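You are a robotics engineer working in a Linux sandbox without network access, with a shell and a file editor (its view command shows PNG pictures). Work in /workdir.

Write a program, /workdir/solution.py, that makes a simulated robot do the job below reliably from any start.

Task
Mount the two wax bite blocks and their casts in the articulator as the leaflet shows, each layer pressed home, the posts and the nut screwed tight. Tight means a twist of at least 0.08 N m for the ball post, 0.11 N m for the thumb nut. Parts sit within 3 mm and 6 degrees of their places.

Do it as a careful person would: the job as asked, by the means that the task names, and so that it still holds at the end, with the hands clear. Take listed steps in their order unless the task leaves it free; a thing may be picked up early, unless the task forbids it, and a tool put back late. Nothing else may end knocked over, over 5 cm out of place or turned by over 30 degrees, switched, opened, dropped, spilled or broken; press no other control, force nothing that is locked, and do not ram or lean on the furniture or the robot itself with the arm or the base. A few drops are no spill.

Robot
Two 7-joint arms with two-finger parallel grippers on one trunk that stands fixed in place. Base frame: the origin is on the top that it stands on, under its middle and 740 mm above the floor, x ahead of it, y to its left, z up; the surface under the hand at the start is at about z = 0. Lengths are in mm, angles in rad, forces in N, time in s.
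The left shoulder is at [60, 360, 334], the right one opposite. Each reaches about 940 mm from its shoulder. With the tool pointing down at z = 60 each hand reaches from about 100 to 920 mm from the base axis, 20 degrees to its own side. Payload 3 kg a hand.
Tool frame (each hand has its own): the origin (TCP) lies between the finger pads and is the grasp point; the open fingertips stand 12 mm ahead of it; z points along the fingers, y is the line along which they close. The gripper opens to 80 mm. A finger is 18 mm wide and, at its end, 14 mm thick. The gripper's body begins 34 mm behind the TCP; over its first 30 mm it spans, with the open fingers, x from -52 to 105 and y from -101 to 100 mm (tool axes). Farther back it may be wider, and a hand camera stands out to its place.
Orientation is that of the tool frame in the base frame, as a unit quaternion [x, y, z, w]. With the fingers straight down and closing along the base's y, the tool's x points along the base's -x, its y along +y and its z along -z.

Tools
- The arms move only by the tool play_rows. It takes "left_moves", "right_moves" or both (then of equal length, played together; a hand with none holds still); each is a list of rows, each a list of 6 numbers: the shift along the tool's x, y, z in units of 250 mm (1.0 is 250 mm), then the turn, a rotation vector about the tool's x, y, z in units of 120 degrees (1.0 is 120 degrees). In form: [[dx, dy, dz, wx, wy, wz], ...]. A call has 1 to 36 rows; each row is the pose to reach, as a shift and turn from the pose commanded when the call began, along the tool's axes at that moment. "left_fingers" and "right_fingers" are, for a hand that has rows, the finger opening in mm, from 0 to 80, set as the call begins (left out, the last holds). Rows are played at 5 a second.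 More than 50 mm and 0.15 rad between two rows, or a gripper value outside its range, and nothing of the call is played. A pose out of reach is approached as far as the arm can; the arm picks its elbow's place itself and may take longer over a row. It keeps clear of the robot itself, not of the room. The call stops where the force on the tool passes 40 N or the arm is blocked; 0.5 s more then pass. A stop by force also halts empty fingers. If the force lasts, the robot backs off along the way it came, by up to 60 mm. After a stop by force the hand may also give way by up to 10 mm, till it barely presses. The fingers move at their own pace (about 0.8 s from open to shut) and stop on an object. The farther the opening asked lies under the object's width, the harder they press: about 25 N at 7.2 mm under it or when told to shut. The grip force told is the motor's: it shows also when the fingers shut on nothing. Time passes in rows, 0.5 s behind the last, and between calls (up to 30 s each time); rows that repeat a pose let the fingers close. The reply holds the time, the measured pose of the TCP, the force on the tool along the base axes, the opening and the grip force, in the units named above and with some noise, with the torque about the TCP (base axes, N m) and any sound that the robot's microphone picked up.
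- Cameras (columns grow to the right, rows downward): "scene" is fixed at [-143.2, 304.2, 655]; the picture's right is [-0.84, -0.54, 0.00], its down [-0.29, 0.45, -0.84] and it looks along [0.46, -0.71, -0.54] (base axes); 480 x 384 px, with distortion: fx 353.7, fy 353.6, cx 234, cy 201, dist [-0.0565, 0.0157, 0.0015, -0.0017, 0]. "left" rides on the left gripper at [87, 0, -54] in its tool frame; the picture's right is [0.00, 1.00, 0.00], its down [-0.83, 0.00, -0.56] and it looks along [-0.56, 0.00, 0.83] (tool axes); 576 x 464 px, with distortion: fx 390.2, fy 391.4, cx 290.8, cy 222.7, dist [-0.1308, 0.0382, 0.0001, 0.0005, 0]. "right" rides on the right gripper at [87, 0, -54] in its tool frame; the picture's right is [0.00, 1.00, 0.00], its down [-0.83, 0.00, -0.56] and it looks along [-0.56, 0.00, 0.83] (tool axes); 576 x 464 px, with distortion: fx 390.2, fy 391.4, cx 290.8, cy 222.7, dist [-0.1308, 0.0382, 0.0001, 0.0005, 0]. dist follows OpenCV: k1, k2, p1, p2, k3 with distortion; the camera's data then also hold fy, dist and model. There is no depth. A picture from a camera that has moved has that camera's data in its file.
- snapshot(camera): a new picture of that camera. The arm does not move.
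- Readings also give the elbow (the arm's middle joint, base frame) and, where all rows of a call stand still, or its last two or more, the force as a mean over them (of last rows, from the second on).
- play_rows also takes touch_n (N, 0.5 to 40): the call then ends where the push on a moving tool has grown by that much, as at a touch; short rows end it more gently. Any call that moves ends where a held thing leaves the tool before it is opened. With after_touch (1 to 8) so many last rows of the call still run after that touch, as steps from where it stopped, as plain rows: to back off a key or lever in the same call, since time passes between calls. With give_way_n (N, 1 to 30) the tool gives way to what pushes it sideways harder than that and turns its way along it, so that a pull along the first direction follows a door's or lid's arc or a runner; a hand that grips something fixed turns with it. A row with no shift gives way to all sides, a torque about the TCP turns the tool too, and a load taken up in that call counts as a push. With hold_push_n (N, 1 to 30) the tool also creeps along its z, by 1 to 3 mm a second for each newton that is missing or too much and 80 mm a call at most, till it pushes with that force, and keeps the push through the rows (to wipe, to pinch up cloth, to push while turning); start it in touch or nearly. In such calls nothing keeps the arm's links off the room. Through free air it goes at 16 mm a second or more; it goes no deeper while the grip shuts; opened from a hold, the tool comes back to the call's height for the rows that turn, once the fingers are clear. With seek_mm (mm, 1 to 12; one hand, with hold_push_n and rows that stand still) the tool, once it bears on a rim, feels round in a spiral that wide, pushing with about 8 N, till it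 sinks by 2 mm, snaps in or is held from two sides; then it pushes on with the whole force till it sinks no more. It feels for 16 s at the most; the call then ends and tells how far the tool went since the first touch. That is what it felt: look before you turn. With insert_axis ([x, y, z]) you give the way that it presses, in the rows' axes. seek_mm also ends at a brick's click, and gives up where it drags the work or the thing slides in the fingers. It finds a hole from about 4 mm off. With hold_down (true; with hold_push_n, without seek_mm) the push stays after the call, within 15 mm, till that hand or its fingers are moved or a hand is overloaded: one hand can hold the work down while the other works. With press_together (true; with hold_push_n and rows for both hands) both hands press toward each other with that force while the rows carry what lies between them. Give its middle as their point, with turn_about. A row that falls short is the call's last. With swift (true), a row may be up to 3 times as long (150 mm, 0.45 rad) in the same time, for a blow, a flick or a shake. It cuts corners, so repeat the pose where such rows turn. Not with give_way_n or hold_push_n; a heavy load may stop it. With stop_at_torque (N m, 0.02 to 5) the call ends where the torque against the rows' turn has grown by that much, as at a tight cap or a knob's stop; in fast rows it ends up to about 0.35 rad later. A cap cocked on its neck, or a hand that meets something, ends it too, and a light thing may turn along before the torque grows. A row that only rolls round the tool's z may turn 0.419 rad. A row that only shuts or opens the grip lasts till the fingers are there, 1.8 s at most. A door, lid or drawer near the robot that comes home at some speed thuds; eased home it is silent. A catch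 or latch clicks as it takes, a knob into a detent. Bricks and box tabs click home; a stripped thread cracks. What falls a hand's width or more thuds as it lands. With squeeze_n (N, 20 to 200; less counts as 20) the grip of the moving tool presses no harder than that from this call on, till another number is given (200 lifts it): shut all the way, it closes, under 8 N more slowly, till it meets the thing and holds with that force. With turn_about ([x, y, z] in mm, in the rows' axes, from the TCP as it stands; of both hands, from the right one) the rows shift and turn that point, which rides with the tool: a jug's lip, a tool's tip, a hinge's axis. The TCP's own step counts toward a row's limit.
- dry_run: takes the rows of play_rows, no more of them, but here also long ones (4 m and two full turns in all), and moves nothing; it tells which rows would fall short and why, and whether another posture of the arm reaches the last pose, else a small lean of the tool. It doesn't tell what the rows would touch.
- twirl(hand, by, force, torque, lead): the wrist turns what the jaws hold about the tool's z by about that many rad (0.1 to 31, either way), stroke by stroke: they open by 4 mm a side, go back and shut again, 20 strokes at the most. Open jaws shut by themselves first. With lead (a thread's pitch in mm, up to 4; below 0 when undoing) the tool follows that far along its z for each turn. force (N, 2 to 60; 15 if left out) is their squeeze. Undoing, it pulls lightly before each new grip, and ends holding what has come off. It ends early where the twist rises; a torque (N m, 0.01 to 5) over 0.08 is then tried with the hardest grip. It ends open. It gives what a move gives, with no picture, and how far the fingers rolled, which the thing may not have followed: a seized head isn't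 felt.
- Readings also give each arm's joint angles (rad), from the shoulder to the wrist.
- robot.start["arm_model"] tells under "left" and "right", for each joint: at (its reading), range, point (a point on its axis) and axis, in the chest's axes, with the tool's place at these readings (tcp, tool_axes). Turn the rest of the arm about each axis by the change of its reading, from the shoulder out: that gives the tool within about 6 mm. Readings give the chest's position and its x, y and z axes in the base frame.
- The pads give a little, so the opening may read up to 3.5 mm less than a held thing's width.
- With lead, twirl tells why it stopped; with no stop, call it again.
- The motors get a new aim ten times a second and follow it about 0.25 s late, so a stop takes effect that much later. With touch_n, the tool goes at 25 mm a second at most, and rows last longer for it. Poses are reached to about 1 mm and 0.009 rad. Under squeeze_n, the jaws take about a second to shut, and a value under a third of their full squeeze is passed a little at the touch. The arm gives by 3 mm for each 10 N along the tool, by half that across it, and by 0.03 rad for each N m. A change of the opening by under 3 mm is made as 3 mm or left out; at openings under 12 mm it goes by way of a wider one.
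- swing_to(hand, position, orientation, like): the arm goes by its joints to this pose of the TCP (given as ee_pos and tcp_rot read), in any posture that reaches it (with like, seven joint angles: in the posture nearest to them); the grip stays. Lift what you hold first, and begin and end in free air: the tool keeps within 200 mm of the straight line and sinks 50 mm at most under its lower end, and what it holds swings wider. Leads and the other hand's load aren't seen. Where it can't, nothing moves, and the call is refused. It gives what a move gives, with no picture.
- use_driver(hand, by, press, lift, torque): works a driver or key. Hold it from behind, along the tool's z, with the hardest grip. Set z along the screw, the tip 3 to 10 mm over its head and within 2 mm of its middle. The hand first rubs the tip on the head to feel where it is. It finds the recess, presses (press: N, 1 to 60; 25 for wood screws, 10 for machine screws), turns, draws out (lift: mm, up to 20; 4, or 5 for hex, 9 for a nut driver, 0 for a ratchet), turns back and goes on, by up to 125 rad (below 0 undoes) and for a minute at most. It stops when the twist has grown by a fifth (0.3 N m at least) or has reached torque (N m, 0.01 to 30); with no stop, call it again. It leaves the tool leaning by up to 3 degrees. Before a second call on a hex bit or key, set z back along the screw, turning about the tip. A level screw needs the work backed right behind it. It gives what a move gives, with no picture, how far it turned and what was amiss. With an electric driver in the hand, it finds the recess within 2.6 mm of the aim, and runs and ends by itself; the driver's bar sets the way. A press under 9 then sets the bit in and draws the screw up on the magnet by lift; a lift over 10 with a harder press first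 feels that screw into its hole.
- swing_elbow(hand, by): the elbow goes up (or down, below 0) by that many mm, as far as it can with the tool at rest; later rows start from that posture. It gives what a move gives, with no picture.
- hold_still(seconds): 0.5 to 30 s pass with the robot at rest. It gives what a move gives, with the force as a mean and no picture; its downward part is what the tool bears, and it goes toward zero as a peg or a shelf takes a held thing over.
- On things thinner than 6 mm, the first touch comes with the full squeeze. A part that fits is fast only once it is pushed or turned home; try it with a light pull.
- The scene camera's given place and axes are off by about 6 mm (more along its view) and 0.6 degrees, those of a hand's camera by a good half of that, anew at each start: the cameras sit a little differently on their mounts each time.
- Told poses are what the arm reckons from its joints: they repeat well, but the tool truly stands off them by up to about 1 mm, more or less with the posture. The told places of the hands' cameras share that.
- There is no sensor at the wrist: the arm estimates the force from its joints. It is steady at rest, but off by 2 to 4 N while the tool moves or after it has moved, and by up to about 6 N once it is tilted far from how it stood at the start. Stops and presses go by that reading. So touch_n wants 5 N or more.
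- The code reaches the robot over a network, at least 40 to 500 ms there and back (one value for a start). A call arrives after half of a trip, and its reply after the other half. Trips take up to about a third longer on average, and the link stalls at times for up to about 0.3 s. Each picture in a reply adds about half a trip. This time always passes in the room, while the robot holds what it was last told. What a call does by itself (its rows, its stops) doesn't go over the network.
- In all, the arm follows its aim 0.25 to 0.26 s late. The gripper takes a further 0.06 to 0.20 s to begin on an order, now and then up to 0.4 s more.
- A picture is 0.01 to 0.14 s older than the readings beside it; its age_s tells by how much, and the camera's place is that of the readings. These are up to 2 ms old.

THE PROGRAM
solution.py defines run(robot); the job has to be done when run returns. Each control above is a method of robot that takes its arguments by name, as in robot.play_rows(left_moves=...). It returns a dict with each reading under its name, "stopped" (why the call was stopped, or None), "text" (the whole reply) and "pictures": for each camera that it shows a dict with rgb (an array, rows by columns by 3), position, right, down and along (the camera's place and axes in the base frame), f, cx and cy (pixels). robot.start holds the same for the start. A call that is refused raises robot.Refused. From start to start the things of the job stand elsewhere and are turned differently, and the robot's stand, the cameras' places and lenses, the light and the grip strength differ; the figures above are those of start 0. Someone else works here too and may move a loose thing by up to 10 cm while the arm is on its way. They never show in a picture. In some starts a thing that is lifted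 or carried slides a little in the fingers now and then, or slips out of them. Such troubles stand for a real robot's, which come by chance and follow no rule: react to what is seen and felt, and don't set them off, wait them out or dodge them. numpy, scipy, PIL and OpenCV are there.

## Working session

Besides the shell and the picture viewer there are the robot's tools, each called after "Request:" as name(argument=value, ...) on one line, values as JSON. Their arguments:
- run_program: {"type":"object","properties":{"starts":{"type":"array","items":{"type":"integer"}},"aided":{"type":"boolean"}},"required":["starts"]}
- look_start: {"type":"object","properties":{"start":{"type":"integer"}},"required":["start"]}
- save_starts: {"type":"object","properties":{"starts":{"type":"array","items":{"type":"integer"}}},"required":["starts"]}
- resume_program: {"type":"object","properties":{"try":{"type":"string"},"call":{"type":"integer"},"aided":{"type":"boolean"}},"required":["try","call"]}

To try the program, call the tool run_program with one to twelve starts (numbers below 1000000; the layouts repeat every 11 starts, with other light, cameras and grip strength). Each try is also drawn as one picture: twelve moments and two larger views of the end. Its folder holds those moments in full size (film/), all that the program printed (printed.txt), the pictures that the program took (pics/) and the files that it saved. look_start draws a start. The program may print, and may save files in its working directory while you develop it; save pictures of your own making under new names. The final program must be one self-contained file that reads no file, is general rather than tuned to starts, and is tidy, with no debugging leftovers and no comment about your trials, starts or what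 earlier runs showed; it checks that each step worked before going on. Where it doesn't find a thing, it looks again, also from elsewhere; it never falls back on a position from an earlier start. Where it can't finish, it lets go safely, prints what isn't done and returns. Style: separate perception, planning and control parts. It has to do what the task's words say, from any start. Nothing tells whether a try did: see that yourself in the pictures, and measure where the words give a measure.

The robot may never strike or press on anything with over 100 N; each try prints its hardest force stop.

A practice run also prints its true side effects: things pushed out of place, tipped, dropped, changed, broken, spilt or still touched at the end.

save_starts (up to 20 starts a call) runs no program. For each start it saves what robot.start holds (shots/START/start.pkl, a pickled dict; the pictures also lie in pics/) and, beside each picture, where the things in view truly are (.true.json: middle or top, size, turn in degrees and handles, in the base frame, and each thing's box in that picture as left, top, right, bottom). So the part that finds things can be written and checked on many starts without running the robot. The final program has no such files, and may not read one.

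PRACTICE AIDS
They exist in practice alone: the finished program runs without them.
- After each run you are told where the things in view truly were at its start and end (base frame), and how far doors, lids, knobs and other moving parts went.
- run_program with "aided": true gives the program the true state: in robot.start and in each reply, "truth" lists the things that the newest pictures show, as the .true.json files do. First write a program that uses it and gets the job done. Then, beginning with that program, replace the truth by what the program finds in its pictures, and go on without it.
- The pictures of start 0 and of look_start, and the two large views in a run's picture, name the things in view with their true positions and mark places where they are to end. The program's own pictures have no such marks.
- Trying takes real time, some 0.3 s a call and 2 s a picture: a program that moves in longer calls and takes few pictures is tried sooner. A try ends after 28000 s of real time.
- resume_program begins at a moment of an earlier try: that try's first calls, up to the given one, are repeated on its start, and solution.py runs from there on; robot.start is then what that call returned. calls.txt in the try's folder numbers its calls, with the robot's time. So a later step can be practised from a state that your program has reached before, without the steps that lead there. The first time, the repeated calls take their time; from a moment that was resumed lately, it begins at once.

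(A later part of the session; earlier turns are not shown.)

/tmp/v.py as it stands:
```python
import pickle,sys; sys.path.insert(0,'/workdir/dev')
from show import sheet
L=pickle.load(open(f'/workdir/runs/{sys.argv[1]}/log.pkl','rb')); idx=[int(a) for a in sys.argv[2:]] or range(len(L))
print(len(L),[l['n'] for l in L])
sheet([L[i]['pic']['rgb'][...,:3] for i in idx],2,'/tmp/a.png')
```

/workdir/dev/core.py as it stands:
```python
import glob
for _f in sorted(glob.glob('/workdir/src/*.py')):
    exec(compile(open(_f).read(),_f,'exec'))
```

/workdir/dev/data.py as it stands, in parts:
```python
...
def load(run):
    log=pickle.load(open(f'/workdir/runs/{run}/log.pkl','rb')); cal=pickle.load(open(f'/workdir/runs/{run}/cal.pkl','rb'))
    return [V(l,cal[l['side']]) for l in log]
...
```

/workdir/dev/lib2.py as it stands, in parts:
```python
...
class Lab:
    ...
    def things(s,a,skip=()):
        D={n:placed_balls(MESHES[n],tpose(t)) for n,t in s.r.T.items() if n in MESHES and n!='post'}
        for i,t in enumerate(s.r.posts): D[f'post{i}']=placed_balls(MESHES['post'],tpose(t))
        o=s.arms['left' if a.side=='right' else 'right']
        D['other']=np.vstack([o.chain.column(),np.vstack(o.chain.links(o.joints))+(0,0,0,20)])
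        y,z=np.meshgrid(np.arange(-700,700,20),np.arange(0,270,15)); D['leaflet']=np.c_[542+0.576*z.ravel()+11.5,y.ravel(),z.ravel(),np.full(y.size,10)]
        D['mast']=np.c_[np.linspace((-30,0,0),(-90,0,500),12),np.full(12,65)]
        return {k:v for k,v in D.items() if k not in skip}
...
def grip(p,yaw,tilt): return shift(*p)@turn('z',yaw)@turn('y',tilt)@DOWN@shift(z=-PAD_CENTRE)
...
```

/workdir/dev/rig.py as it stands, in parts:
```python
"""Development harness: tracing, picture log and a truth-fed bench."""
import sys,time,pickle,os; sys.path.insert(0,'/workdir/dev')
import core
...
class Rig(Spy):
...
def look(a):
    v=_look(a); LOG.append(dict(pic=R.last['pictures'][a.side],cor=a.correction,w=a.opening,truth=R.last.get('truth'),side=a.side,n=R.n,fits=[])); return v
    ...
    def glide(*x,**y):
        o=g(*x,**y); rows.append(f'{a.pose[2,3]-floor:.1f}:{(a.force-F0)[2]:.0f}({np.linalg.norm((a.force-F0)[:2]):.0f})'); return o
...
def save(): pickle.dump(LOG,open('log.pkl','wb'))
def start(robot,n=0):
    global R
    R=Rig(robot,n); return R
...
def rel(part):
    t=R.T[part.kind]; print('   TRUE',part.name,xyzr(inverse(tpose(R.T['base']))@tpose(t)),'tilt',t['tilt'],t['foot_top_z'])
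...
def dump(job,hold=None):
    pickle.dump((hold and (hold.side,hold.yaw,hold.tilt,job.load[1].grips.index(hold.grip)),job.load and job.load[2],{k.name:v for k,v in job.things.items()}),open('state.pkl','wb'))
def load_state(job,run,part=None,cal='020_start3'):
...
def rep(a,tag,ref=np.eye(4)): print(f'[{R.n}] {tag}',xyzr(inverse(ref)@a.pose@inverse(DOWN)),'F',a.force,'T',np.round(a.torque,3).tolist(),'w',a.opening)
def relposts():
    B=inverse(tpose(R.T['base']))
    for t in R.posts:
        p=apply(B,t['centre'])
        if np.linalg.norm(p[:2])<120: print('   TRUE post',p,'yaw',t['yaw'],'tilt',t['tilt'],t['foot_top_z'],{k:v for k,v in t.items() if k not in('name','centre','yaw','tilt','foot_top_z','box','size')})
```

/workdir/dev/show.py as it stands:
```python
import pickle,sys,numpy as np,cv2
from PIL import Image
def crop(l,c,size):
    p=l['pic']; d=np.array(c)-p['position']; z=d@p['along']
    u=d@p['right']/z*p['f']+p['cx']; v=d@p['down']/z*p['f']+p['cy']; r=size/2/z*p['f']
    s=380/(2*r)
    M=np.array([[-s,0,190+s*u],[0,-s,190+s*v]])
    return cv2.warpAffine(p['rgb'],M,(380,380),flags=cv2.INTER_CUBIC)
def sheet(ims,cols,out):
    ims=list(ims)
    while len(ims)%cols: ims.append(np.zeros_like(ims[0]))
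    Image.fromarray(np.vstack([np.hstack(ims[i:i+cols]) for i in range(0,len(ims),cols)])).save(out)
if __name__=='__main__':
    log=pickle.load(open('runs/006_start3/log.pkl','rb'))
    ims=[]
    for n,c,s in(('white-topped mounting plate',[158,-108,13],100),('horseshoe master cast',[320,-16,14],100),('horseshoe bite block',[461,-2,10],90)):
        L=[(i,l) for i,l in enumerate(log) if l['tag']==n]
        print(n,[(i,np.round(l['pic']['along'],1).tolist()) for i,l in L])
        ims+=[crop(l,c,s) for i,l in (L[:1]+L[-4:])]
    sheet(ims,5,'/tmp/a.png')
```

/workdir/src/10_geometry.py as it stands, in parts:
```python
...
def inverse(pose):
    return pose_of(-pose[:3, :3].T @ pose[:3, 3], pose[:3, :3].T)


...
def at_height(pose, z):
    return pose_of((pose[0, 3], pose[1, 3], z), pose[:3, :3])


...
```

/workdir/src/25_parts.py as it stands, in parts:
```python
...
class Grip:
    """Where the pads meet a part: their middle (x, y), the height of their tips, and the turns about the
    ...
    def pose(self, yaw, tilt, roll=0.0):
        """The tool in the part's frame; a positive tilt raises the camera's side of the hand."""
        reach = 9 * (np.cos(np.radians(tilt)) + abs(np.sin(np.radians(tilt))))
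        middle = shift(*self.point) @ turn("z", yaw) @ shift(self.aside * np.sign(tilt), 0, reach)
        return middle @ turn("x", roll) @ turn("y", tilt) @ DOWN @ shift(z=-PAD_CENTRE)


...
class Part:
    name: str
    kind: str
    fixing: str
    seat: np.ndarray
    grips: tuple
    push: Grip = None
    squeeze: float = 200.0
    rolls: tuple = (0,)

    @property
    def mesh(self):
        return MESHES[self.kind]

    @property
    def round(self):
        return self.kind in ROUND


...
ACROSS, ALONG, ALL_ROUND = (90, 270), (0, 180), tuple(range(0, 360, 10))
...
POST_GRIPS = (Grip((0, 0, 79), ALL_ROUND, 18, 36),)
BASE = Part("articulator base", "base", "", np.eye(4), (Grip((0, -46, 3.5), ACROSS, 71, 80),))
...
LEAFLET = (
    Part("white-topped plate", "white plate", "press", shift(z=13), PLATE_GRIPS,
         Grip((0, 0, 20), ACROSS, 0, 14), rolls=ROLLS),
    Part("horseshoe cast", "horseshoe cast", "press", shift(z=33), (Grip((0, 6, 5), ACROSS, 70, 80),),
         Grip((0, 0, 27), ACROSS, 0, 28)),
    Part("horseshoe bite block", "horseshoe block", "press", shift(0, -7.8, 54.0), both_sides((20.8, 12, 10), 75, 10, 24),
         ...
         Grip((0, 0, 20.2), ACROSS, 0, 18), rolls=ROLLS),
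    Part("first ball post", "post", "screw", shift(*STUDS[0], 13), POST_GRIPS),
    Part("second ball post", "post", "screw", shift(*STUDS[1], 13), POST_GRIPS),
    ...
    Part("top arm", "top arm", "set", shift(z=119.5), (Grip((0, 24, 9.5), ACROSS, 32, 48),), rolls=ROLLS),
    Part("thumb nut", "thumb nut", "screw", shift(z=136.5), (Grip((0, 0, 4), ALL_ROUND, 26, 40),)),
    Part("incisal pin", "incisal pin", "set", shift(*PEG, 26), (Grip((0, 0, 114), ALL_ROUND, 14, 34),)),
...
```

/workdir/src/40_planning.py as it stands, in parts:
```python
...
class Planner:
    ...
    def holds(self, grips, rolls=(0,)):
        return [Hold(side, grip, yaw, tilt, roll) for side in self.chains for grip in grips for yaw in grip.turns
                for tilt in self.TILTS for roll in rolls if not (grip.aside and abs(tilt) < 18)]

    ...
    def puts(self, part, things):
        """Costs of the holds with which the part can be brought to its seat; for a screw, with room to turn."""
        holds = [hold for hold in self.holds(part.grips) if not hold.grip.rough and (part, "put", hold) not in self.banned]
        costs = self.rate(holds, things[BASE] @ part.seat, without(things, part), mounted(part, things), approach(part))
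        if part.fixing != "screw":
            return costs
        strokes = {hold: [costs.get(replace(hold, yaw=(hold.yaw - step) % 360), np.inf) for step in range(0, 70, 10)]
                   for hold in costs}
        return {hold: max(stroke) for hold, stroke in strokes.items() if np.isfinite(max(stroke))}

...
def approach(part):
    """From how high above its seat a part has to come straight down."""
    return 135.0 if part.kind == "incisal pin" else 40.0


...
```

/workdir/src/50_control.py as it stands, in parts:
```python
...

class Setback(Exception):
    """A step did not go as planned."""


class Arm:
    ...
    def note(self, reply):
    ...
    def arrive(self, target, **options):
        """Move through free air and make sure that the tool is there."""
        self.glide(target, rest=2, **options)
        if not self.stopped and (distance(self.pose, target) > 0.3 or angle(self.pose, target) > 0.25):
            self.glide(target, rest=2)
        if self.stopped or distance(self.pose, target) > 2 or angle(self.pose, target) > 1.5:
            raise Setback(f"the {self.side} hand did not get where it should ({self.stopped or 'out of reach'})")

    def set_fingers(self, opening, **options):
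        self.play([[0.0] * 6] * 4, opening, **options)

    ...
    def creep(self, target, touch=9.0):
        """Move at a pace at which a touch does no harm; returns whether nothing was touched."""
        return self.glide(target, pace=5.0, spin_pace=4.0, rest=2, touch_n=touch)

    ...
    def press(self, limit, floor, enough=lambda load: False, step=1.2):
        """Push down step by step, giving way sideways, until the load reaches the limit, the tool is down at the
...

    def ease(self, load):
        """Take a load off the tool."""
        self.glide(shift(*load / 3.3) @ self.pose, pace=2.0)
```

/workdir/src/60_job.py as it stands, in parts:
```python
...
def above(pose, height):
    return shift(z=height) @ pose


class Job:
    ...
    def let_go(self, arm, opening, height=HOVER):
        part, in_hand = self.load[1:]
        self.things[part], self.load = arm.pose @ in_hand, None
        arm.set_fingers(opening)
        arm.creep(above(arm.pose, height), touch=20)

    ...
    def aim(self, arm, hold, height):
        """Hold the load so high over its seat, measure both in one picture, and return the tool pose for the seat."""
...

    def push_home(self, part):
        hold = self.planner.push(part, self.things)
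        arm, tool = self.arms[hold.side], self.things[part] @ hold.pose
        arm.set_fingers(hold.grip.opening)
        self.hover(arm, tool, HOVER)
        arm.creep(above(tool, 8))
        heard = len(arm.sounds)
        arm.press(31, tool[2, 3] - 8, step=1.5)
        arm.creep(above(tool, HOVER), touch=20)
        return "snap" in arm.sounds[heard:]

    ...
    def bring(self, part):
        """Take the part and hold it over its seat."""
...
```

Request:
resume_program(try="025_start3", call=220, aided=true)

```text
start 3: the program ran to its end; ended at 575 s after 36 calls; force stops 0; side effects: none; picture: runs/026_start3/film.png
truly, at the start (base frame, mm): articulator base middle [302.0, -163.0, 12.0], turned -96.0 degrees; articulator top arm middle [475.0, -162.0, 9.0], turned 0.0 degrees; incisal pin middle [346.0, -383.0, 69.0], turned -81.0 degrees; white-topped mounting plate middle [158.0, -108.0, 13.0], turned -81.0 degrees; horseshoe master cast middle [320.0, -16.0, 14.0], turned -98.0 degrees; horseshoe bite block middle [461.0, -2.0, 10.0], turned -78.0 degrees; palate bite block middle [212.0, -298.0, 10.0], turned -100.0 degrees; keyed master cast middle [343.0, -299.0, 13.0], turned -88.0 degrees; blue-topped mounting plate middle [477.0, -305.0, 19.0], turned -71.0 degrees; ball post middle [241.0, -399.0, 64.0], turned 99.0 degrees; ball post middle [295.0, -390.0, 64.0], turned 99.0 degrees; incisal table middle [138.0, 9.0, 7.0], turned 115.0 degrees; thumb nut middle [430.0, 64.0, 8.0], turned 90.0 degrees; post holder middle [295.0, -390.0, 17.0], turned -81.0 degrees; bite leaflet middle [642.0, -160.0, 133.0], turned -90.0 degrees; orange towel middle [251.0, -583.0, 18.0], its own corners [[272.0, -569.0, 3.0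], [321.0, -685.0, 12.0], [185.0, -613.0, 6.0], [235.0, -440.0, 3.0]], 34% lying open
truly, at the end (base frame, mm): articulator base middle [302.0, -164.0, 12.0], turned -96.0 degrees; articulator top arm middle [475.0, -162.0, 9.0], turned 0.0 degrees; incisal pin middle [346.0, -383.0, 69.0], turned -81.0 degrees; white-topped mounting plate middle [307.0, -164.0, 26.0], turned -96.0 degrees; horseshoe master cast middle [305.0, -164.0, 47.0], turned -96.0 degrees; horseshoe bite block middle [300.0, -163.0, 63.0], turned -98.0 degrees; palate bite block middle [300.0, -163.0, 84.0], turned -99.0 degrees; keyed master cast middle [305.0, -164.0, 100.0], turned -97.0 degrees; blue-topped mounting plate middle [306.0, -164.0, 127.0], turned -97.0 degrees; ball post middle [241.0, -399.0, 64.0], turned 99.0 degrees; ball post middle [365.0, -221.0, 71.0], turned 115.0 degrees; incisal table middle [138.0, 9.0, 7.0], turned 115.0 degrees; thumb nut middle [430.0, 64.0, 8.0], turned 90.0 degrees; post holder middle [295.0, -390.0, 17.0], turned -81.0 degrees; bite leaflet middle [642.0, -160.0, 133.0], turned -90.0 degrees; waxed lower denture middle [340.0, 130.0, 11.0], turned -84.0 degrees
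okes: 2
[236] twirl 1.5 7.7s q7 -3.19 [ -0.3  -0.6  -1.3  -0.2  -0.1 -86.1] F [-0.9  1.2  0.6] T [-0.33, 0.11, 0.19] w 28.6
{'stopped': None, 'time': 491.2, 'fingers rolled': 1.501, 'strokes': 2}
   TRUE post [50.1 63.6 71. ] yaw -91.0 tilt 0 [13.0, 129.0] {}
[239]    ! fingers rolled: 1.501 | strokes: 2
[239] twirl 1.5 7.1s q7 -3.19 [ -0.   -0.5  -1.1   0.    0.2 -85.9] F [-1.2  0.6  1.6] T [-0.16, -0.01, 0.04] w 28.6
{'stopped': None, 'time': 502.2, 'fingers rolled': 1.501, 'strokes': 2}
   TRUE post [50.1 63.6 71. ] yaw -175.0 tilt 0 [13.0, 129.0] {}
[242]    ! fingers rolled: 1.501 | strokes: 2
[242] twirl 1.5 7.7s q7 -3.19 [ -0.6  -0.2  -1.2   0.   -0.3 -85.7] F [ 0.1 -0.4 -0.3] T [-0.08, 0.1, 0.15] w 28.6
{'stopped': None, 'time': 513.9, 'fingers rolled': 1.501, 'strokes': 2}
   TRUE post [50.1 63.6 71. ] yaw 114.0 tilt 0 [13.0, 129.0] {}
[245]    ! fingers rolled: 0.035 | strokes: 2 | stopped: the twist at the wrist rose to the torque asked for
[245] twirl 1.5 12.3s q7 -2.05 [  0.7  -0.1  -1.    0.3   0.4 -15.4] F [-0.8  0.4  0.3] T [-0.05, -0.08, 0.01] w 28.2
{'stopped': 'the twist at the wrist rose to the torque asked for', 'time': 530.1, 'fingers rolled': 0.035, 'strokes': 2}
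   TRUE post [50.1 63.6 71. ] yaw 115.0 tilt 0 [13.0, 129.0] {}
[248]    ! fingers rolled: 0.035 | strokes: 2 | stopped: the twist at the wrist rose to the torque asked for
[248] twirl 1.5 12.7s q7 -2.05 [  0.4  -0.1  -1.3   0.3   0.4 -15.4] F [-0.2  0.2 -0.4] T [0.1, 0.11, 0.05] w 28.2
{'stopped': 'the twist at the wrist rose to the torque asked for', 'time': 544.8, 'fingers rolled': 0.035, 'strokes': 2}
   TRUE post [50.1 63.6 71. ] yaw 115.0 tilt 0 [13.0, 129.0] {}
[251]    ! fingers rolled: 0.035 | strokes: 2 | stopped: the twist at the wrist rose to the torque asked for
[251] twirl 1.5 12.7s q7 -2.05 [  0.   -0.2  -1.    0.1   0.  -15.6] F [-0.6 -0.2  0. ] T [-0.06, 0.08, 0.1] w 28.2
{'stopped': 'the twist at the wrist rose to the torque asked for', 'time': 559.4, 'fingers rolled': 0.035, 'strokes': 2}
   TRUE post [50.1 63.6 71. ] yaw 115.0 tilt 0 [13.0, 129.0] {}
[254]    ! fingers rolled: 0.035 | strokes: 2 | stopped: the twist at the wrist rose to the torque asked for
[254] twirl 1.5 12.1s q7 -2.05 [  0.1   0.   -1.6   0.1   0.1 -15.7] F [-1.5  0.6 -0.3] T [-0.04, -0.35, 0.03] w 28.2
{'stopped': 'the twist at the wrist rose to the torque asked for', 'time': 573.4, 'fingers rolled': 0.035, 'strokes': 2}
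   TRUE post [50.1 63.6 71. ] yaw 115.0 tilt 0 [13.0, 129.0] {}
```

```bash
cd /workdir && cat > solution.py <<'EOF'
import sys; sys.path.insert(0,'/workdir/dev')
import rig
from rig import *
def run(robot):
    R=rig.start(robot,247); job=Job(R); part=LEAFLET[6]; arm,hold=load_state(job,'023_start3',part)
    try:
        ref=at_height(arm.pose,arm.pose[2,3])@inverse(DOWN); home=arm.pose
        for tq in (0.16,0.2,0.3,0.45,0.8):
            t=R.last['time']; by=1.0
            arm.note(R.twirl(hand='left',by=by,force=20,torque=tq,lead=1.0)); rep(arm,f'twirl {tq} {R.last["time"]-t:.1f}s q7 {arm.joints[6]:.2f}',ref)
            arm.look(); relposts(); print(R.T['base']['yaw'],R.T['base']['centre'])
            arm.glide(home)
        for by in (-0.5,-0.5):
            arm.note(R.twirl(hand='left',by=by,force=20,torque=0.09,lead=-1.0)); rep(arm,f'twirl {by}',ref)
            arm.look(); relposts(); print(R.T['base']['yaw'],R.T['base']['centre'])
            arm.set_fingers(28); arm.glide(home)
    finally: rig.save()
EOF
```

```text
(no output)
```

Request:
resume_program(try="026_start3", call=247, aided=true)

```text
start 3: the program ran to its end; ended at 619 s after 23 calls; force stops 0; side effects: none; picture: runs/027_start3/film.png
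truly, at the start (base frame, mm): articulator base middle [302.0, -163.0, 12.0], turned -96.0 degrees; articulator top arm middle [475.0, -162.0, 9.0], turned 0.0 degrees; incisal pin middle [346.0, -383.0, 69.0], turned -81.0 degrees; white-topped mounting plate middle [158.0, -108.0, 13.0], turned -81.0 degrees; horseshoe master cast middle [320.0, -16.0, 14.0], turned -98.0 degrees; horseshoe bite block middle [461.0, -2.0, 10.0], turned -78.0 degrees; palate bite block middle [212.0, -298.0, 10.0], turned -100.0 degrees; keyed master cast middle [343.0, -299.0, 13.0], turned -88.0 degrees; blue-topped mounting plate middle [477.0, -305.0, 19.0], turned -71.0 degrees; ball post middle [241.0, -399.0, 64.0], turned 99.0 degrees; ball post middle [295.0, -390.0, 64.0], turned 99.0 degrees; incisal table middle [138.0, 9.0, 7.0], turned 115.0 degrees; thumb nut middle [430.0, 64.0, 8.0], turned 90.0 degrees; post holder middle [295.0, -390.0, 17.0], turned -81.0 degrees; bite leaflet middle [642.0, -160.0, 133.0], turned -90.0 degrees; orange towel middle [251.0, -583.0, 18.0], its own corners [[272.0, -569.0, 3.0], [321.0, -685.0, 12.0], [185.0, -613.0, 6.0], [235.0, -440.0, 3.0]], 34% lying open
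truly, at the end (base frame, mm): articulator base middle [302.0, -164.0, 12.0], turned -96.0 degrees; articulator top arm middle [475.0, -162.0, 9.0], turned 0.0 degrees; incisal pin middle [346.0, -383.0, 69.0], turned -81.0 degrees; white-topped mounting plate middle [307.0, -164.0, 26.0], turned -96.0 degrees; horseshoe master cast middle [306.0, -164.0, 47.0], turned -96.0 degrees; horseshoe bite block middle [300.0, -163.0, 63.0], turned -98.0 degrees; palate bite block middle [300.0, -163.0, 84.0], turned -99.0 degrees; keyed master cast middle [305.0, -164.0, 100.0], turned -97.0 degrees; blue-topped mounting plate middle [306.0, -164.0, 127.0], turned -97.0 degrees; ball post middle [241.0, -399.0, 64.0], turned 99.0 degrees; ball post middle [365.0, -221.0, 71.0], turned 116.0 degrees; incisal table middle [138.0, 9.0, 7.0], turned 115.0 degrees; thumb nut middle [430.0, 64.0, 8.0], turned 90.0 degrees; post holder middle [295.0, -390.0, 17.0], turned -81.0 degrees; bite leaflet middle [642.0, -160.0, 133.0], turned -90.0 degrees; waxed lower denture middle [340.0, 130.0, 11.0], turned -84.0 degrees
[248]    ! fingers rolled: 0.035 | strokes: 2 | stopped: the twist at the wrist rose to the torque asked for
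[248] twirl 0.16 13.0s q7 -2.08 [ -0.1   0.2   0.1   0.2  -0.2 -17.5] F [0.5 0.5 0. ] T [-0.16, 0.24, 0.02] w 28.2
   TRUE post [50.1 63.6 71. ] yaw 114.0 tilt 0 [13.0, 129.0] {}
-96.0 [302.0, -164.0, 12.0]
[251]    ! fingers rolled: 0.995 | strokes: 1
[251] twirl 0.2 8.1s q7 -2.72 [ -0.6   0.4   0.5   0.1   0.1 -57.2] F [-0.1  2.4  0.7] T [-0.36, 0.03, 0.09] w 28.6
   TRUE post [50.1 63.6 71. ] yaw 115.0 tilt 0 [13.0, 129.0] {}
-96.0 [302.0, -164.0, 12.0]
[254]    ! fingers rolled: 0.995 | strokes: 1
[254] twirl 0.3 7.5s q7 -2.71 [  0.1  -0.1  -0.3  -0.    0.  -57.1] F [-1.8  0.7  1.5] T [-0.04, 0.03, 0.19] w 28.6
   TRUE post [50.1 63.6 71. ] yaw 115.0 tilt 0 [13.0, 129.0] {}
-96.0 [302.0, -164.0, 12.0]
[257]    ! fingers rolled: 0.995 | strokes: 1
[257] twirl 0.45 7.4s q7 -2.72 [ -0.3  -0.2  -0.2  -0.   -0.1 -57.3] F [-0.8  1.6 -0.4] T [-0.17, 0.04, 0.12] w 28.6
   TRUE post [50.1 63.6 71. ] yaw 115.0 tilt 0 [13.0, 129.0] {}
-96.0 [302.0, -164.0, 12.0]
[260]    ! fingers rolled: 0.995 | strokes: 1
[260] twirl 0.8 6.3s q7 -2.72 [ -0.3  -0.3  -0.2  -0.    0.1 -57.7] F [-1.6  0.7  0.8] T [-0.15, -0.09, 0.13] w 28.6
   TRUE post [50.1 63.6 71. ] yaw 115.0 tilt 0 [13.0, 129.0] {}
-96.0 [302.0, -164.0, 12.0]
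[263]    ! fingers rolled: -0.017 | strokes: 2 | stopped: the twist at the wrist rose to the torque asked for
[263] twirl -0.5 [ 0.3  0.   0.   0.1 -0.1  1.8] F [-1.8 -0.1  1.5] T [0.04, -0.22, 0.23] w 28.2
   TRUE post [50.1 63.6 71. ] yaw 115.0 tilt 0 [13.0, 129.0] {}
-96.0 [302.0, -164.0, 12.0]
[267]    ! fingers rolled: -0.035 | strokes: 2 | stopped: the twist at the wrist rose to the torque asked for
[267] twirl -0.5 [ 0.3  0.1 -0.1  0.1 -0.1  1.6] F [0.  0.7 0.9] T [-0.34, 0.1, -0.02] w 28.2
   TRUE post [50.1 63.6 71. ] yaw 116.0 tilt 0 [13.0, 129.0] {}
-96.0 [302.0, -164.0, 12.0]
```

```bash
cd /workdir && python3 - <<'EOF'
import re
p='src/25_parts.py'; s=open(p).read()
s=s.replace("    rolls: tuple = (0,)\n","    rolls: tuple = (0,)\n    torque: float = 0.0\n")
s=s.replace('13), POST_GRIPS),','13), POST_GRIPS, torque=0.125),')
s=s.replace('(Grip((0, 0, 4), ALL_ROUND, 26, 40),)),','(Grip((0, 0, 4), ALL_ROUND, 26, 40),), torque=0.165),')
open(p,'w').write(s)
p='src/40_planning.py'; s=open(p).read()
s=s.replace('''        holds = [hold for hold in self.holds(part.grips) if not hold.grip.rough and (part, "put", hold) not in self.banned]
''','''        holds = [hold for hold in self.holds(part.grips) if not hold.grip.rough and (part, "put", hold) not in self.banned
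                 and not (part.fixing == "screw" and hold.tilt)]
''')
open(p,'w').write(s)
p='src/50_control.py'; s=open(p).read()
s=s.replace('''    def ease(self, load):''','''    def twirl(self, degrees, squeeze, torque):
        """One screwing stroke, which ends with the fingers open; returns whether the torque was reached."""
        self.note(self.robot.twirl(hand=self.side, by=float(np.radians(degrees)), force=squeeze, torque=torque, lead=PITCH))
        return "torque asked" in (self.stopped or "")

    def ease(self, load):''')
s=s.replace('''class Setback(''','''PITCH, STROKE = 1.0, 60


class Setback(''')
open(p,'w').write(s)
p='src/60_job.py'; s=open(p).read()
s=s.replace('''    def push_home(self, part):''','''    def screw_on(self, arm, hold):
        part = self.load[1]
        tool = self.aim(arm, hold, 16)
        arm.arrive(above(tool, 12), pace=5)
        arm.ease(arm.press(5, tool[2, 3] - 1))
        start = arm.pose
        for stroke in range(40):
            if arm.twirl(STROKE, 20, part.torque):
                break
            arm.glide(above(start, -min(3, (stroke + 1) * PITCH * STROKE / 360)), spin_pace=8)
        self.let_go(arm, hold.grip.opening)

    def set_on(self, arm, hold):
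        part = self.load[1]
        tool = self.aim(arm, hold, approach(part) - 20)
        arm.arrive(above(tool, approach(part) - 22), pace=5)
        arm.ease(arm.press(10, tool[2, 3] - 3))
        self.let_go(arm, hold.grip.opening)

    def push_home(self, part):''')
open(p,'w').write(s)
EOF
cat > solution.py <<'EOF'
import sys; sys.path.insert(0,'/workdir/dev')
import rig
from rig import *
def run(robot):
    R=rig.start(robot,245); job=Job(R); part=LEAFLET[6]; arm,hold=load_state(job,'023_start3',part)
    try:
        job.let_go(arm,36); job.things[part]=job.things[BASE]@part.seat
        part=LEAFLET[7]; arm,hold=job.bring(part); job.screw_on(arm,hold); arm.look(); relposts(); job.things[part]=job.things[BASE]@part.seat
        part=LEAFLET[8]; arm,hold=job.bring(part); dump(job,hold); print('MARK',R.n)
        job.set_on(arm,hold); arm.look(); rel(part)
    finally: rig.save()
EOF
```

```text
(no output)
```

Request:
resume_program(try="026_start3", call=245, aided=true)

```text
start 3: the program ran to its end; ended at 950 s after 151 calls; force stops 0; side effects: none; picture: runs/028_start3/film.png
truly, at the start (base frame, mm): articulator base middle [302.0, -163.0, 12.0], turned -96.0 degrees; articulator top arm middle [475.0, -162.0, 9.0], turned 0.0 degrees; incisal pin middle [346.0, -383.0, 69.0], turned -81.0 degrees; white-topped mounting plate middle [158.0, -108.0, 13.0], turned -81.0 degrees; horseshoe master cast middle [320.0, -16.0, 14.0], turned -98.0 degrees; horseshoe bite block middle [461.0, -2.0, 10.0], turned -78.0 degrees; palate bite block middle [212.0, -298.0, 10.0], turned -100.0 degrees; keyed master cast middle [343.0, -299.0, 13.0], turned -88.0 degrees; blue-topped mounting plate middle [477.0, -305.0, 19.0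], turned -71.0 degrees; ball post middle [241.0, -399.0, 64.0], turned 99.0 degrees; ball post middle [295.0, -390.0, 64.0], turned 99.0 degrees; incisal table middle [138.0, 9.0, 7.0], turned 115.0 degrees; thumb nut middle [430.0, 64.0, 8.0], turned 90.0 degrees; post holder middle [295.0, -390.0, 17.0], turned -81.0 degrees; bite leaflet middle [642.0, -160.0, 133.0], turned -90.0 degrees; orange towel middle [251.0, -583.0, 18.0], its own corners [[272.0, -569.0, 3.0], [321.0, -685.0, 12.0], [185.0, -613.0, 6.0], [235.0, -440.0, 3.0]], 34% lying open
truly, at the end (base frame, mm): articulator base middle [302.0, -163.0, 12.0], turned -96.0 degrees; articulator top arm middle [268.0, -9.0, 9.0], turned -135.0 degrees; incisal pin middle [346.0, -383.0, 69.0], turned -81.0 degrees; white-topped mounting plate middle [307.0, -163.0, 26.0], turned -96.0 degrees; horseshoe master cast middle [306.0, -163.0, 47.0], turned -96.0 degrees; horseshoe bite block middle [300.0, -162.0, 63.0], turned -98.0 degrees; palate bite block middle [300.0, -162.0, 84.0], turned -99.0 degrees; keyed master cast middle [305.0, -163.0, 100.0], turned -97.0 degrees; blue-topped mounting plate middle [306.0, -163.0, 127.0], turned -97.0 degrees; ball post middle [376.0, -120.0, 71.0], turned -110.0 degrees; ball post middle [365.0, -220.0, 71.0], turned 115.0 degrees; incisal table middle [239.0, -156.0, 21.0], turned 12.0 degrees; thumb nut middle [430.0, 64.0, 8.0], turned 90.0 degrees; post holder middle [295.0, -390.0, 17.0], turned -81.0 degrees; blue stone cast middle [244.0, 130.0, 11.0], turned -95.0 degrees; waxed lower denture middle [340.0, 130.0, 11.0], turned -84.0 degrees
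[ 0.6  0.  -1.5  0.6  0.2 -0.4] sd=[0.3 0.  0.2 0.4 0.1 1.2]
[288]    press over floor 7.1:-0(0) 6.1:0(0) 5.1:2(1) 5.1:4(1) 5.1:7(2)
[291] take second ball post l w18 y10 t0 r0
      fit locate s=0.82 n=166 d=[ 0.4  0.4 -1.4 -0.3 -0.3  0. ] sd=[0.2 0.1 0.3 0.1 0.2 0. ]
[298]    grasp w=17.0 f=31.2
      fit measure_held s=0.76 n=158 d=[ 0.6 -0.4 -1.1 -0.2 -0.  -0.5] sd=[0.3 0.  0.2 0.1 0.2 1.6]
      fit locate_articulator s=0.63 n=1310 d=[ 1.1 -0.1 -0.2  0.  -0.  -0.2] sd=[0.1 0.1 0.2 0.1 0.1 0.1]
[315]    press over floor 11.1:-0(0) 10.2:-0(1) 8.8:0(2) 7.5:1(2) 6.5:0(2) 4.9:-1(3) 4.9:1(3) 4.9:5(4) 4.9:7(3)
[317]    ! fingers rolled: 1.047 | strokes: 1
[319]    ! fingers rolled: 1.047 | strokes: 1
[321]    ! fingers rolled: 1.047 | strokes: 1
[323]    ! fingers rolled: 1.047 | strokes: 1
[325]    ! fingers rolled: 1.047 | strokes: 1
[327]    ! fingers rolled: 1.047 | strokes: 1
[329]    ! fingers rolled: 1.047 | strokes: 1
[331]    ! fingers rolled: 1.047 | strokes: 1
[333]    ! fingers rolled: 1.047 | strokes: 1
[335]    ! fingers rolled: 1.047 | strokes: 1
[337]    ! fingers rolled: 1.047 | strokes: 1
[339]    ! fingers rolled: 1.047 | strokes: 1
[341]    ! fingers rolled: 1.047 | strokes: 1
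[343]    ! fingers rolled: 1.047 | strokes: 1
[345]    ! fingers rolled: 1.047 | strokes: 1
[347]    ! fingers rolled: 1.047 | strokes: 1
[349]    ! fingers rolled: 1.047 | strokes: 1
[351]    ! fingers rolled: 0.908 | strokes: 2 | stopped: the twist at the wrist rose to the torque asked for
   TRUE post [-50.5  64.1  71. ] yaw -110.0 tilt 0 [13.0, 129.0] {}
   TRUE post [50.1 63.6 71. ] yaw 115.0 tilt 0 [13.0, 129.0] {}
[354] bring incisal table
[354] for_mounting incisal table . -> <2.5 l w32a y160 t47 r0 > l w32a y270 t47 r0 @[ 238.7 -156.9   12.7] -96> 5s
[354] take incisal table l w32a y160 t47 r0
      fit locate s=0.92 n=95 d=[ 0.5  0.6  0.3  0.   0.  -0. ] sd=[0.  0.  0.2 0.1 0.1 0. ]
[362]    grasp w=30.3 f=30.9
[365]    ! refused swing_to: it found no way there; nothing moved
MARK 371
      fit measure_held s=0.81 n=107 d=[ 0.1 -0.4 -0.4 -0.3 -1.2  0.2] sd=[0.1 0.2 0.2 0.9 1.2 1.1]
      fit locate_articulator s=0.62 n=1755 d=[-0.9  0.5  0.4  0.2  0.  -0.5] sd=[0.1 0.1 0.1 0.1 0.  0.1]
[392]    press over floor 19.3:0(1) 18.4:0(0) 17.4:0(1) 16.4:-0(0) 14.8:0(1) 13.7:0(1) 12.3:-0(1) 11.5:-1(1) 10.3:-1(2) 8.8:-1(2) 7.7:-2(2) 7.1:1(2) 5.4:0(4) 5.1:1(5) 5.0:4(4) 4.7:9(1) 4.7:11(1)
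   TRUE incisal table [ -0.4 -68.4  14.    0.    0.  108. ] tilt 0 [14.0, 27.0]
```

```bash
cd /workdir; grep -v 'fingers rolled: 1.0' runs/028_start3/printed.txt
```

```text
[247] bring second ball post
[247] ahead_of second ball post . -> (top arm, <3.1 l w32 y270 t0 r7 > l w32 y270 t0 r0 @[270. -10.   0.] -135>) 2s
[247] relocate top arm <3.1 l w32 y270 t0 r7 > l w32 y270 t0 r0 @[270. -10.   0.] -135>
[247] take top arm l w32 y270 t0 r7
      fit locate s=0.88 n=656 d=[-0.1 -0.2 -0.3  0.  -0.  -0. ] sd=[0.1 0.1 0.1 0.1 0.1 0.1]
[255]    grasp w=31.6 f=30.9
[256] set_down left l w32 y270 t0 r0 [ 270.  -10.    0. -135.    0.]
      fit measure_held s=0.87 n=701 d=[-0.1  0.9  0.3  6.5  0.3 -0. ] sd=[0.1 0.1 0.1 0.1 0.1 0.1]
[266]    press over floor 6.9:1(1) 5.6:0(1) 4.4:0(1) 3.9:3(1) 3.9:5(1)
[269] for_mounting second ball post . -> <1.6 l w18 y290 t18 r0 > l w18 y20 t18 r0 @[ 130. -150.    0.] 0> 2s
[269] relocate second ball post <1.6 l w18 y290 t18 r0 > l w18 y20 t18 r0 @[ 130. -150.    0.] 0>
[269] take second ball post l w18 y290 t18 r0
      fit locate s=0.72 n=109 d=[ 0.8  0.1 -0.1 -0.2 -0.2 -0. ] sd=[0.2 0.3 0.4 0.2 0.1 0. ]
[277]    grasp w=17.0 f=30.7
[278] set_down left l w18 y20 t18 r0 [ 130. -150.    0.    0.    0.]
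      fit measure_held s=0.80 n=159 d=[ 0.6  0.  -1.5  0.6  0.2 -0.4] sd=[0.3 0.  0.2 0.4 0.1 1.2]
[288]    press over floor 7.1:-0(0) 6.1:0(0) 5.1:2(1) 5.1:4(1) 5.1:7(2)
[291] take second ball post l w18 y10 t0 r0
      fit locate s=0.82 n=166 d=[ 0.4  0.4 -1.4 -0.3 -0.3  0. ] sd=[0.2 0.1 0.3 0.1 0.2 0. ]
[298]    grasp w=17.0 f=31.2
      fit measure_held s=0.76 n=158 d=[ 0.6 -0.4 -1.1 -0.2 -0.  -0.5] sd=[0.3 0.  0.2 0.1 0.2 1.6]
      fit locate_articulator s=0.63 n=1310 d=[ 1.1 -0.1 -0.2  0.  -0.  -0.2] sd=[0.1 0.1 0.2 0.1 0.1 0.1]
[315]    press over floor 11.1:-0(0) 10.2:-0(1) 8.8:0(2) 7.5:1(2) 6.5:0(2) 4.9:-1(3) 4.9:1(3) 4.9:5(4) 4.9:7(3)
[351]    ! fingers rolled: 0.908 | strokes: 2 | stopped: the twist at the wrist rose to the torque asked for
   TRUE post [-50.5  64.1  71. ] yaw -110.0 tilt 0 [13.0, 129.0] {}
   TRUE post [50.1 63.6 71. ] yaw 115.0 tilt 0 [13.0, 129.0] {}
[354] bring incisal table
[354] for_mounting incisal table . -> <2.5 l w32a y160 t47 r0 > l w32a y270 t47 r0 @[ 238.7 -156.9   12.7] -96> 5s
[354] take incisal table l w32a y160 t47 r0
      fit locate s=0.92 n=95 d=[ 0.5  0.6  0.3  0.   0.  -0. ] sd=[0.  0.  0.2 0.1 0.1 0. ]
[362]    grasp w=30.3 f=30.9
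[365]    ! refused swing_to: it found no way there; nothing moved
MARK 371
      fit measure_held s=0.81 n=107 d=[ 0.1 -0.4 -0.4 -0.3 -1.2  0.2] sd=[0.1 0.2 0.2 0.9 1.2 1.1]
      fit locate_articulator s=0.62 n=1755 d=[-0.9  0.5  0.4  0.2  0.  -0.5] sd=[0.1 0.1 0.1 0.1 0.  0.1]
[392]    press over floor 19.3:0(1) 18.4:0(0) 17.4:0(1) 16.4:-0(0) 14.8:0(1) 13.7:0(1) 12.3:-0(1) 11.5:-1(1) 10.3:-1(2) 8.8:-1(2) 7.7:-2(2) 7.1:1(2) 5.4:0(4) 5.1:1(5) 5.0:4(4) 4.7:9(1) 4.7:11(1)
   TRUE incisal table [ -0.4 -68.4  14.    0.    0.  108. ] tilt 0 [14.0, 27.0]
```

```bash
cd /workdir && cat > solution.py <<'EOF'
import sys; sys.path.insert(0,'/workdir/dev')
import rig
from rig import *
def run(robot):
    R=rig.start(robot,392); job=Job(R); part=LEAFLET[8]; arm,hold=load_state(job,'028_start3',part)
    try:
        arm.set_fingers(0); arm.ease(np.array([0,0,11.]));
        load=arm.press(26,arm.pose[2,3]-8); arm.look(); rel(part); arm.ease(load); job.let_go(arm,44); arm.look(); rel(part)
        job.things[part]=job.things[BASE]@part.seat
        part=LEAFLET[9]; arm,hold=job.bring(part); dump(job,hold); print('MARK',R.n)
        tool=job.aim(arm,hold,32); rel(part)
        arm.arrive(above(tool,30),pace=5); arm.creep(above(tool,12),touch=6); rep(arm,'crept',tool@inverse(DOWN)); arm.look(); rel(part)
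        load=arm.press(22,tool[2,3]-4); arm.look(); rel(part); arm.ease(load); job.let_go(arm,48); arm.look(); rel(part)
        job.things[part]=job.things[BASE]@part.seat
        part=LEAFLET[10]; arm,hold=job.bring(part); dump(job,hold); print('MARK',R.n)
    finally: rig.save()
EOF
```

```text
(no output)
```

Request:
resume_program(try="028_start3", call=392, aided=true)

```text
start 3: the program crashed; ended at 851 s after 18 calls; force stops 0; side effects: none; picture: runs/029_start3/film.png
truly, at the start (base frame, mm): articulator base middle [302.0, -163.0, 12.0], turned -96.0 degrees; articulator top arm middle [475.0, -162.0, 9.0], turned 0.0 degrees; incisal pin middle [346.0, -383.0, 69.0], turned -81.0 degrees; white-topped mounting plate middle [158.0, -108.0, 13.0], turned -81.0 degrees; horseshoe master cast middle [320.0, -16.0, 14.0], turned -98.0 degrees; horseshoe bite block middle [461.0, -2.0, 10.0], turned -78.0 degrees; palate bite block middle [212.0, -298.0, 10.0], turned -100.0 degrees; keyed master cast middle [343.0, -299.0, 13.0], turned -88.0 degrees; blue-topped mounting plate middle [477.0, -305.0, 19.0], turned -71.0 degrees; ball post middle [241.0, -399.0, 64.0], turned 99.0 degrees; ball post middle [295.0, -390.0, 64.0], turned 99.0 degrees; incisal table middle [138.0, 9.0, 7.0], turned 115.0 degrees; thumb nut middle [430.0, 64.0, 8.0], turned 90.0 degrees; post holder middle [295.0, -390.0, 17.0], turned -81.0 degrees; bite leaflet middle [642.0, -160.0, 133.0], turned -90.0 degrees; orange towel middle [251.0, -583.0, 18.0], its own corners [[272.0, -569.0, 3.0], [321.0, -685.0, 12.0], [185.0, -613.0, 6.0], [235.0, -440.0, 3.0]], 34% lying open
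truly, at the end (base frame, mm): articulator base middle [302.0, -164.0, 12.0], turned -96.0 degrees; articulator top arm middle [285.0, -4.0, 9.0], turned -134.0 degrees; incisal pin middle [346.0, -383.0, 69.0], turned -81.0 degrees; white-topped mounting plate middle [307.0, -164.0, 26.0], turned -96.0 degrees; horseshoe master cast middle [305.0, -164.0, 47.0], turned -96.0 degrees; horseshoe bite block middle [452.0, -101.0, 28.0], turned -2.0 degrees; palate bite block middle [451.0, -122.0, 26.0], turned -2.0 degrees; keyed master cast middle [450.0, -138.0, 30.0], turned -2.0 degrees; blue-topped mounting plate middle [449.0, -165.0, 29.0], turned -2.0 degrees; ball post middle [137.0, -393.0, 9.0], turned -30.0 degrees; ball post middle [365.0, -221.0, 71.0], turned 115.0 degrees; incisal table middle [138.0, 9.0, 7.0], turned 115.0 degrees; thumb nut middle [430.0, 64.0, 8.0], turned 90.0 degrees; blue stone cast middle [244.0, 130.0, 11.0], turned -95.0 degrees; knock-out disc middle [435.0, 130.0, 4.0], turned -90.0 degrees; flask bottom middle [245.0, 255.0, 15.0], turned -86.0 degrees
[401]    press over floor 6.2:1(1) 5.1:1(1) 3.9:2(0) 3.1:2(1) 1.3:2(1) 0.6:2(0) -0.6:3(0)
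   TRUE incisal table [-154.9 -186.2    0.    -0.    -0.  -149. ] tilt 0 [0.0, 13.0]
   TRUE incisal table [-154.9 -186.2    0.    -0.    -0.  -149. ] tilt 0 [0.0, 13.0]
[406] bring top arm
[406] for_mounting top arm . -> <0.0 l w32 y90 t0 r0 > l w32 y90 t0 r0 @[ 306.  -164.2  119.5] -96> 1s
[406] take top arm l w32 y90 t0 r0
      fit locate s=0.26 n=517 d=[-1.8  5.6  1.4  0.1  0.   2.8] sd=[0.1 0.3 0.3 0.1 0.1 0.1]
Traceback (most recent call last):
  File "solution.py", line 10, in run
    part=LEAFLET[9]; arm,hold=job.bring(part); dump(job,hold); print('MARK',R.n)
                              ~~~~~~~~~^^^^^^
  File "/workdir/dev/rig.py", line 23, in g
    t=time.process_time(); o=f(self,*a,**k)
                             ~^^^^^^^^^^^^^
  File "/workdir/src/60_job.py", line 173, in bring
    arm = self.take(part, move.take)
  File "/workdir/dev/rig.py", line 23, in g
    t=time.process_time(); o=f(self,*a,**k)
                             ~^^^^^^^^^^^^^
  File "/workdir/src/60_job.py", line 65, in take
    seen = self.bench.locate(arm.look(), part)
  File "/workdir/src/35_survey.py", line 41, in locate
    raise Setback(f"the {part.name} is not where it was seen before")
core.Setback: the top arm is not where it was seen before
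```

```bash
cd /workdir; python3 /tmp/v.py 029_start3 0 1 3 4 5 6
```

```text
3 [402, 406, 410]Traceback (most recent call last):
  File "/tmp/v.py", line 5, in <module>
    sheet([L[i]['pic']['rgb'][...,:3] for i in idx],2,'/tmp/a.png')
           ~^^^
IndexError: list index out of range
```

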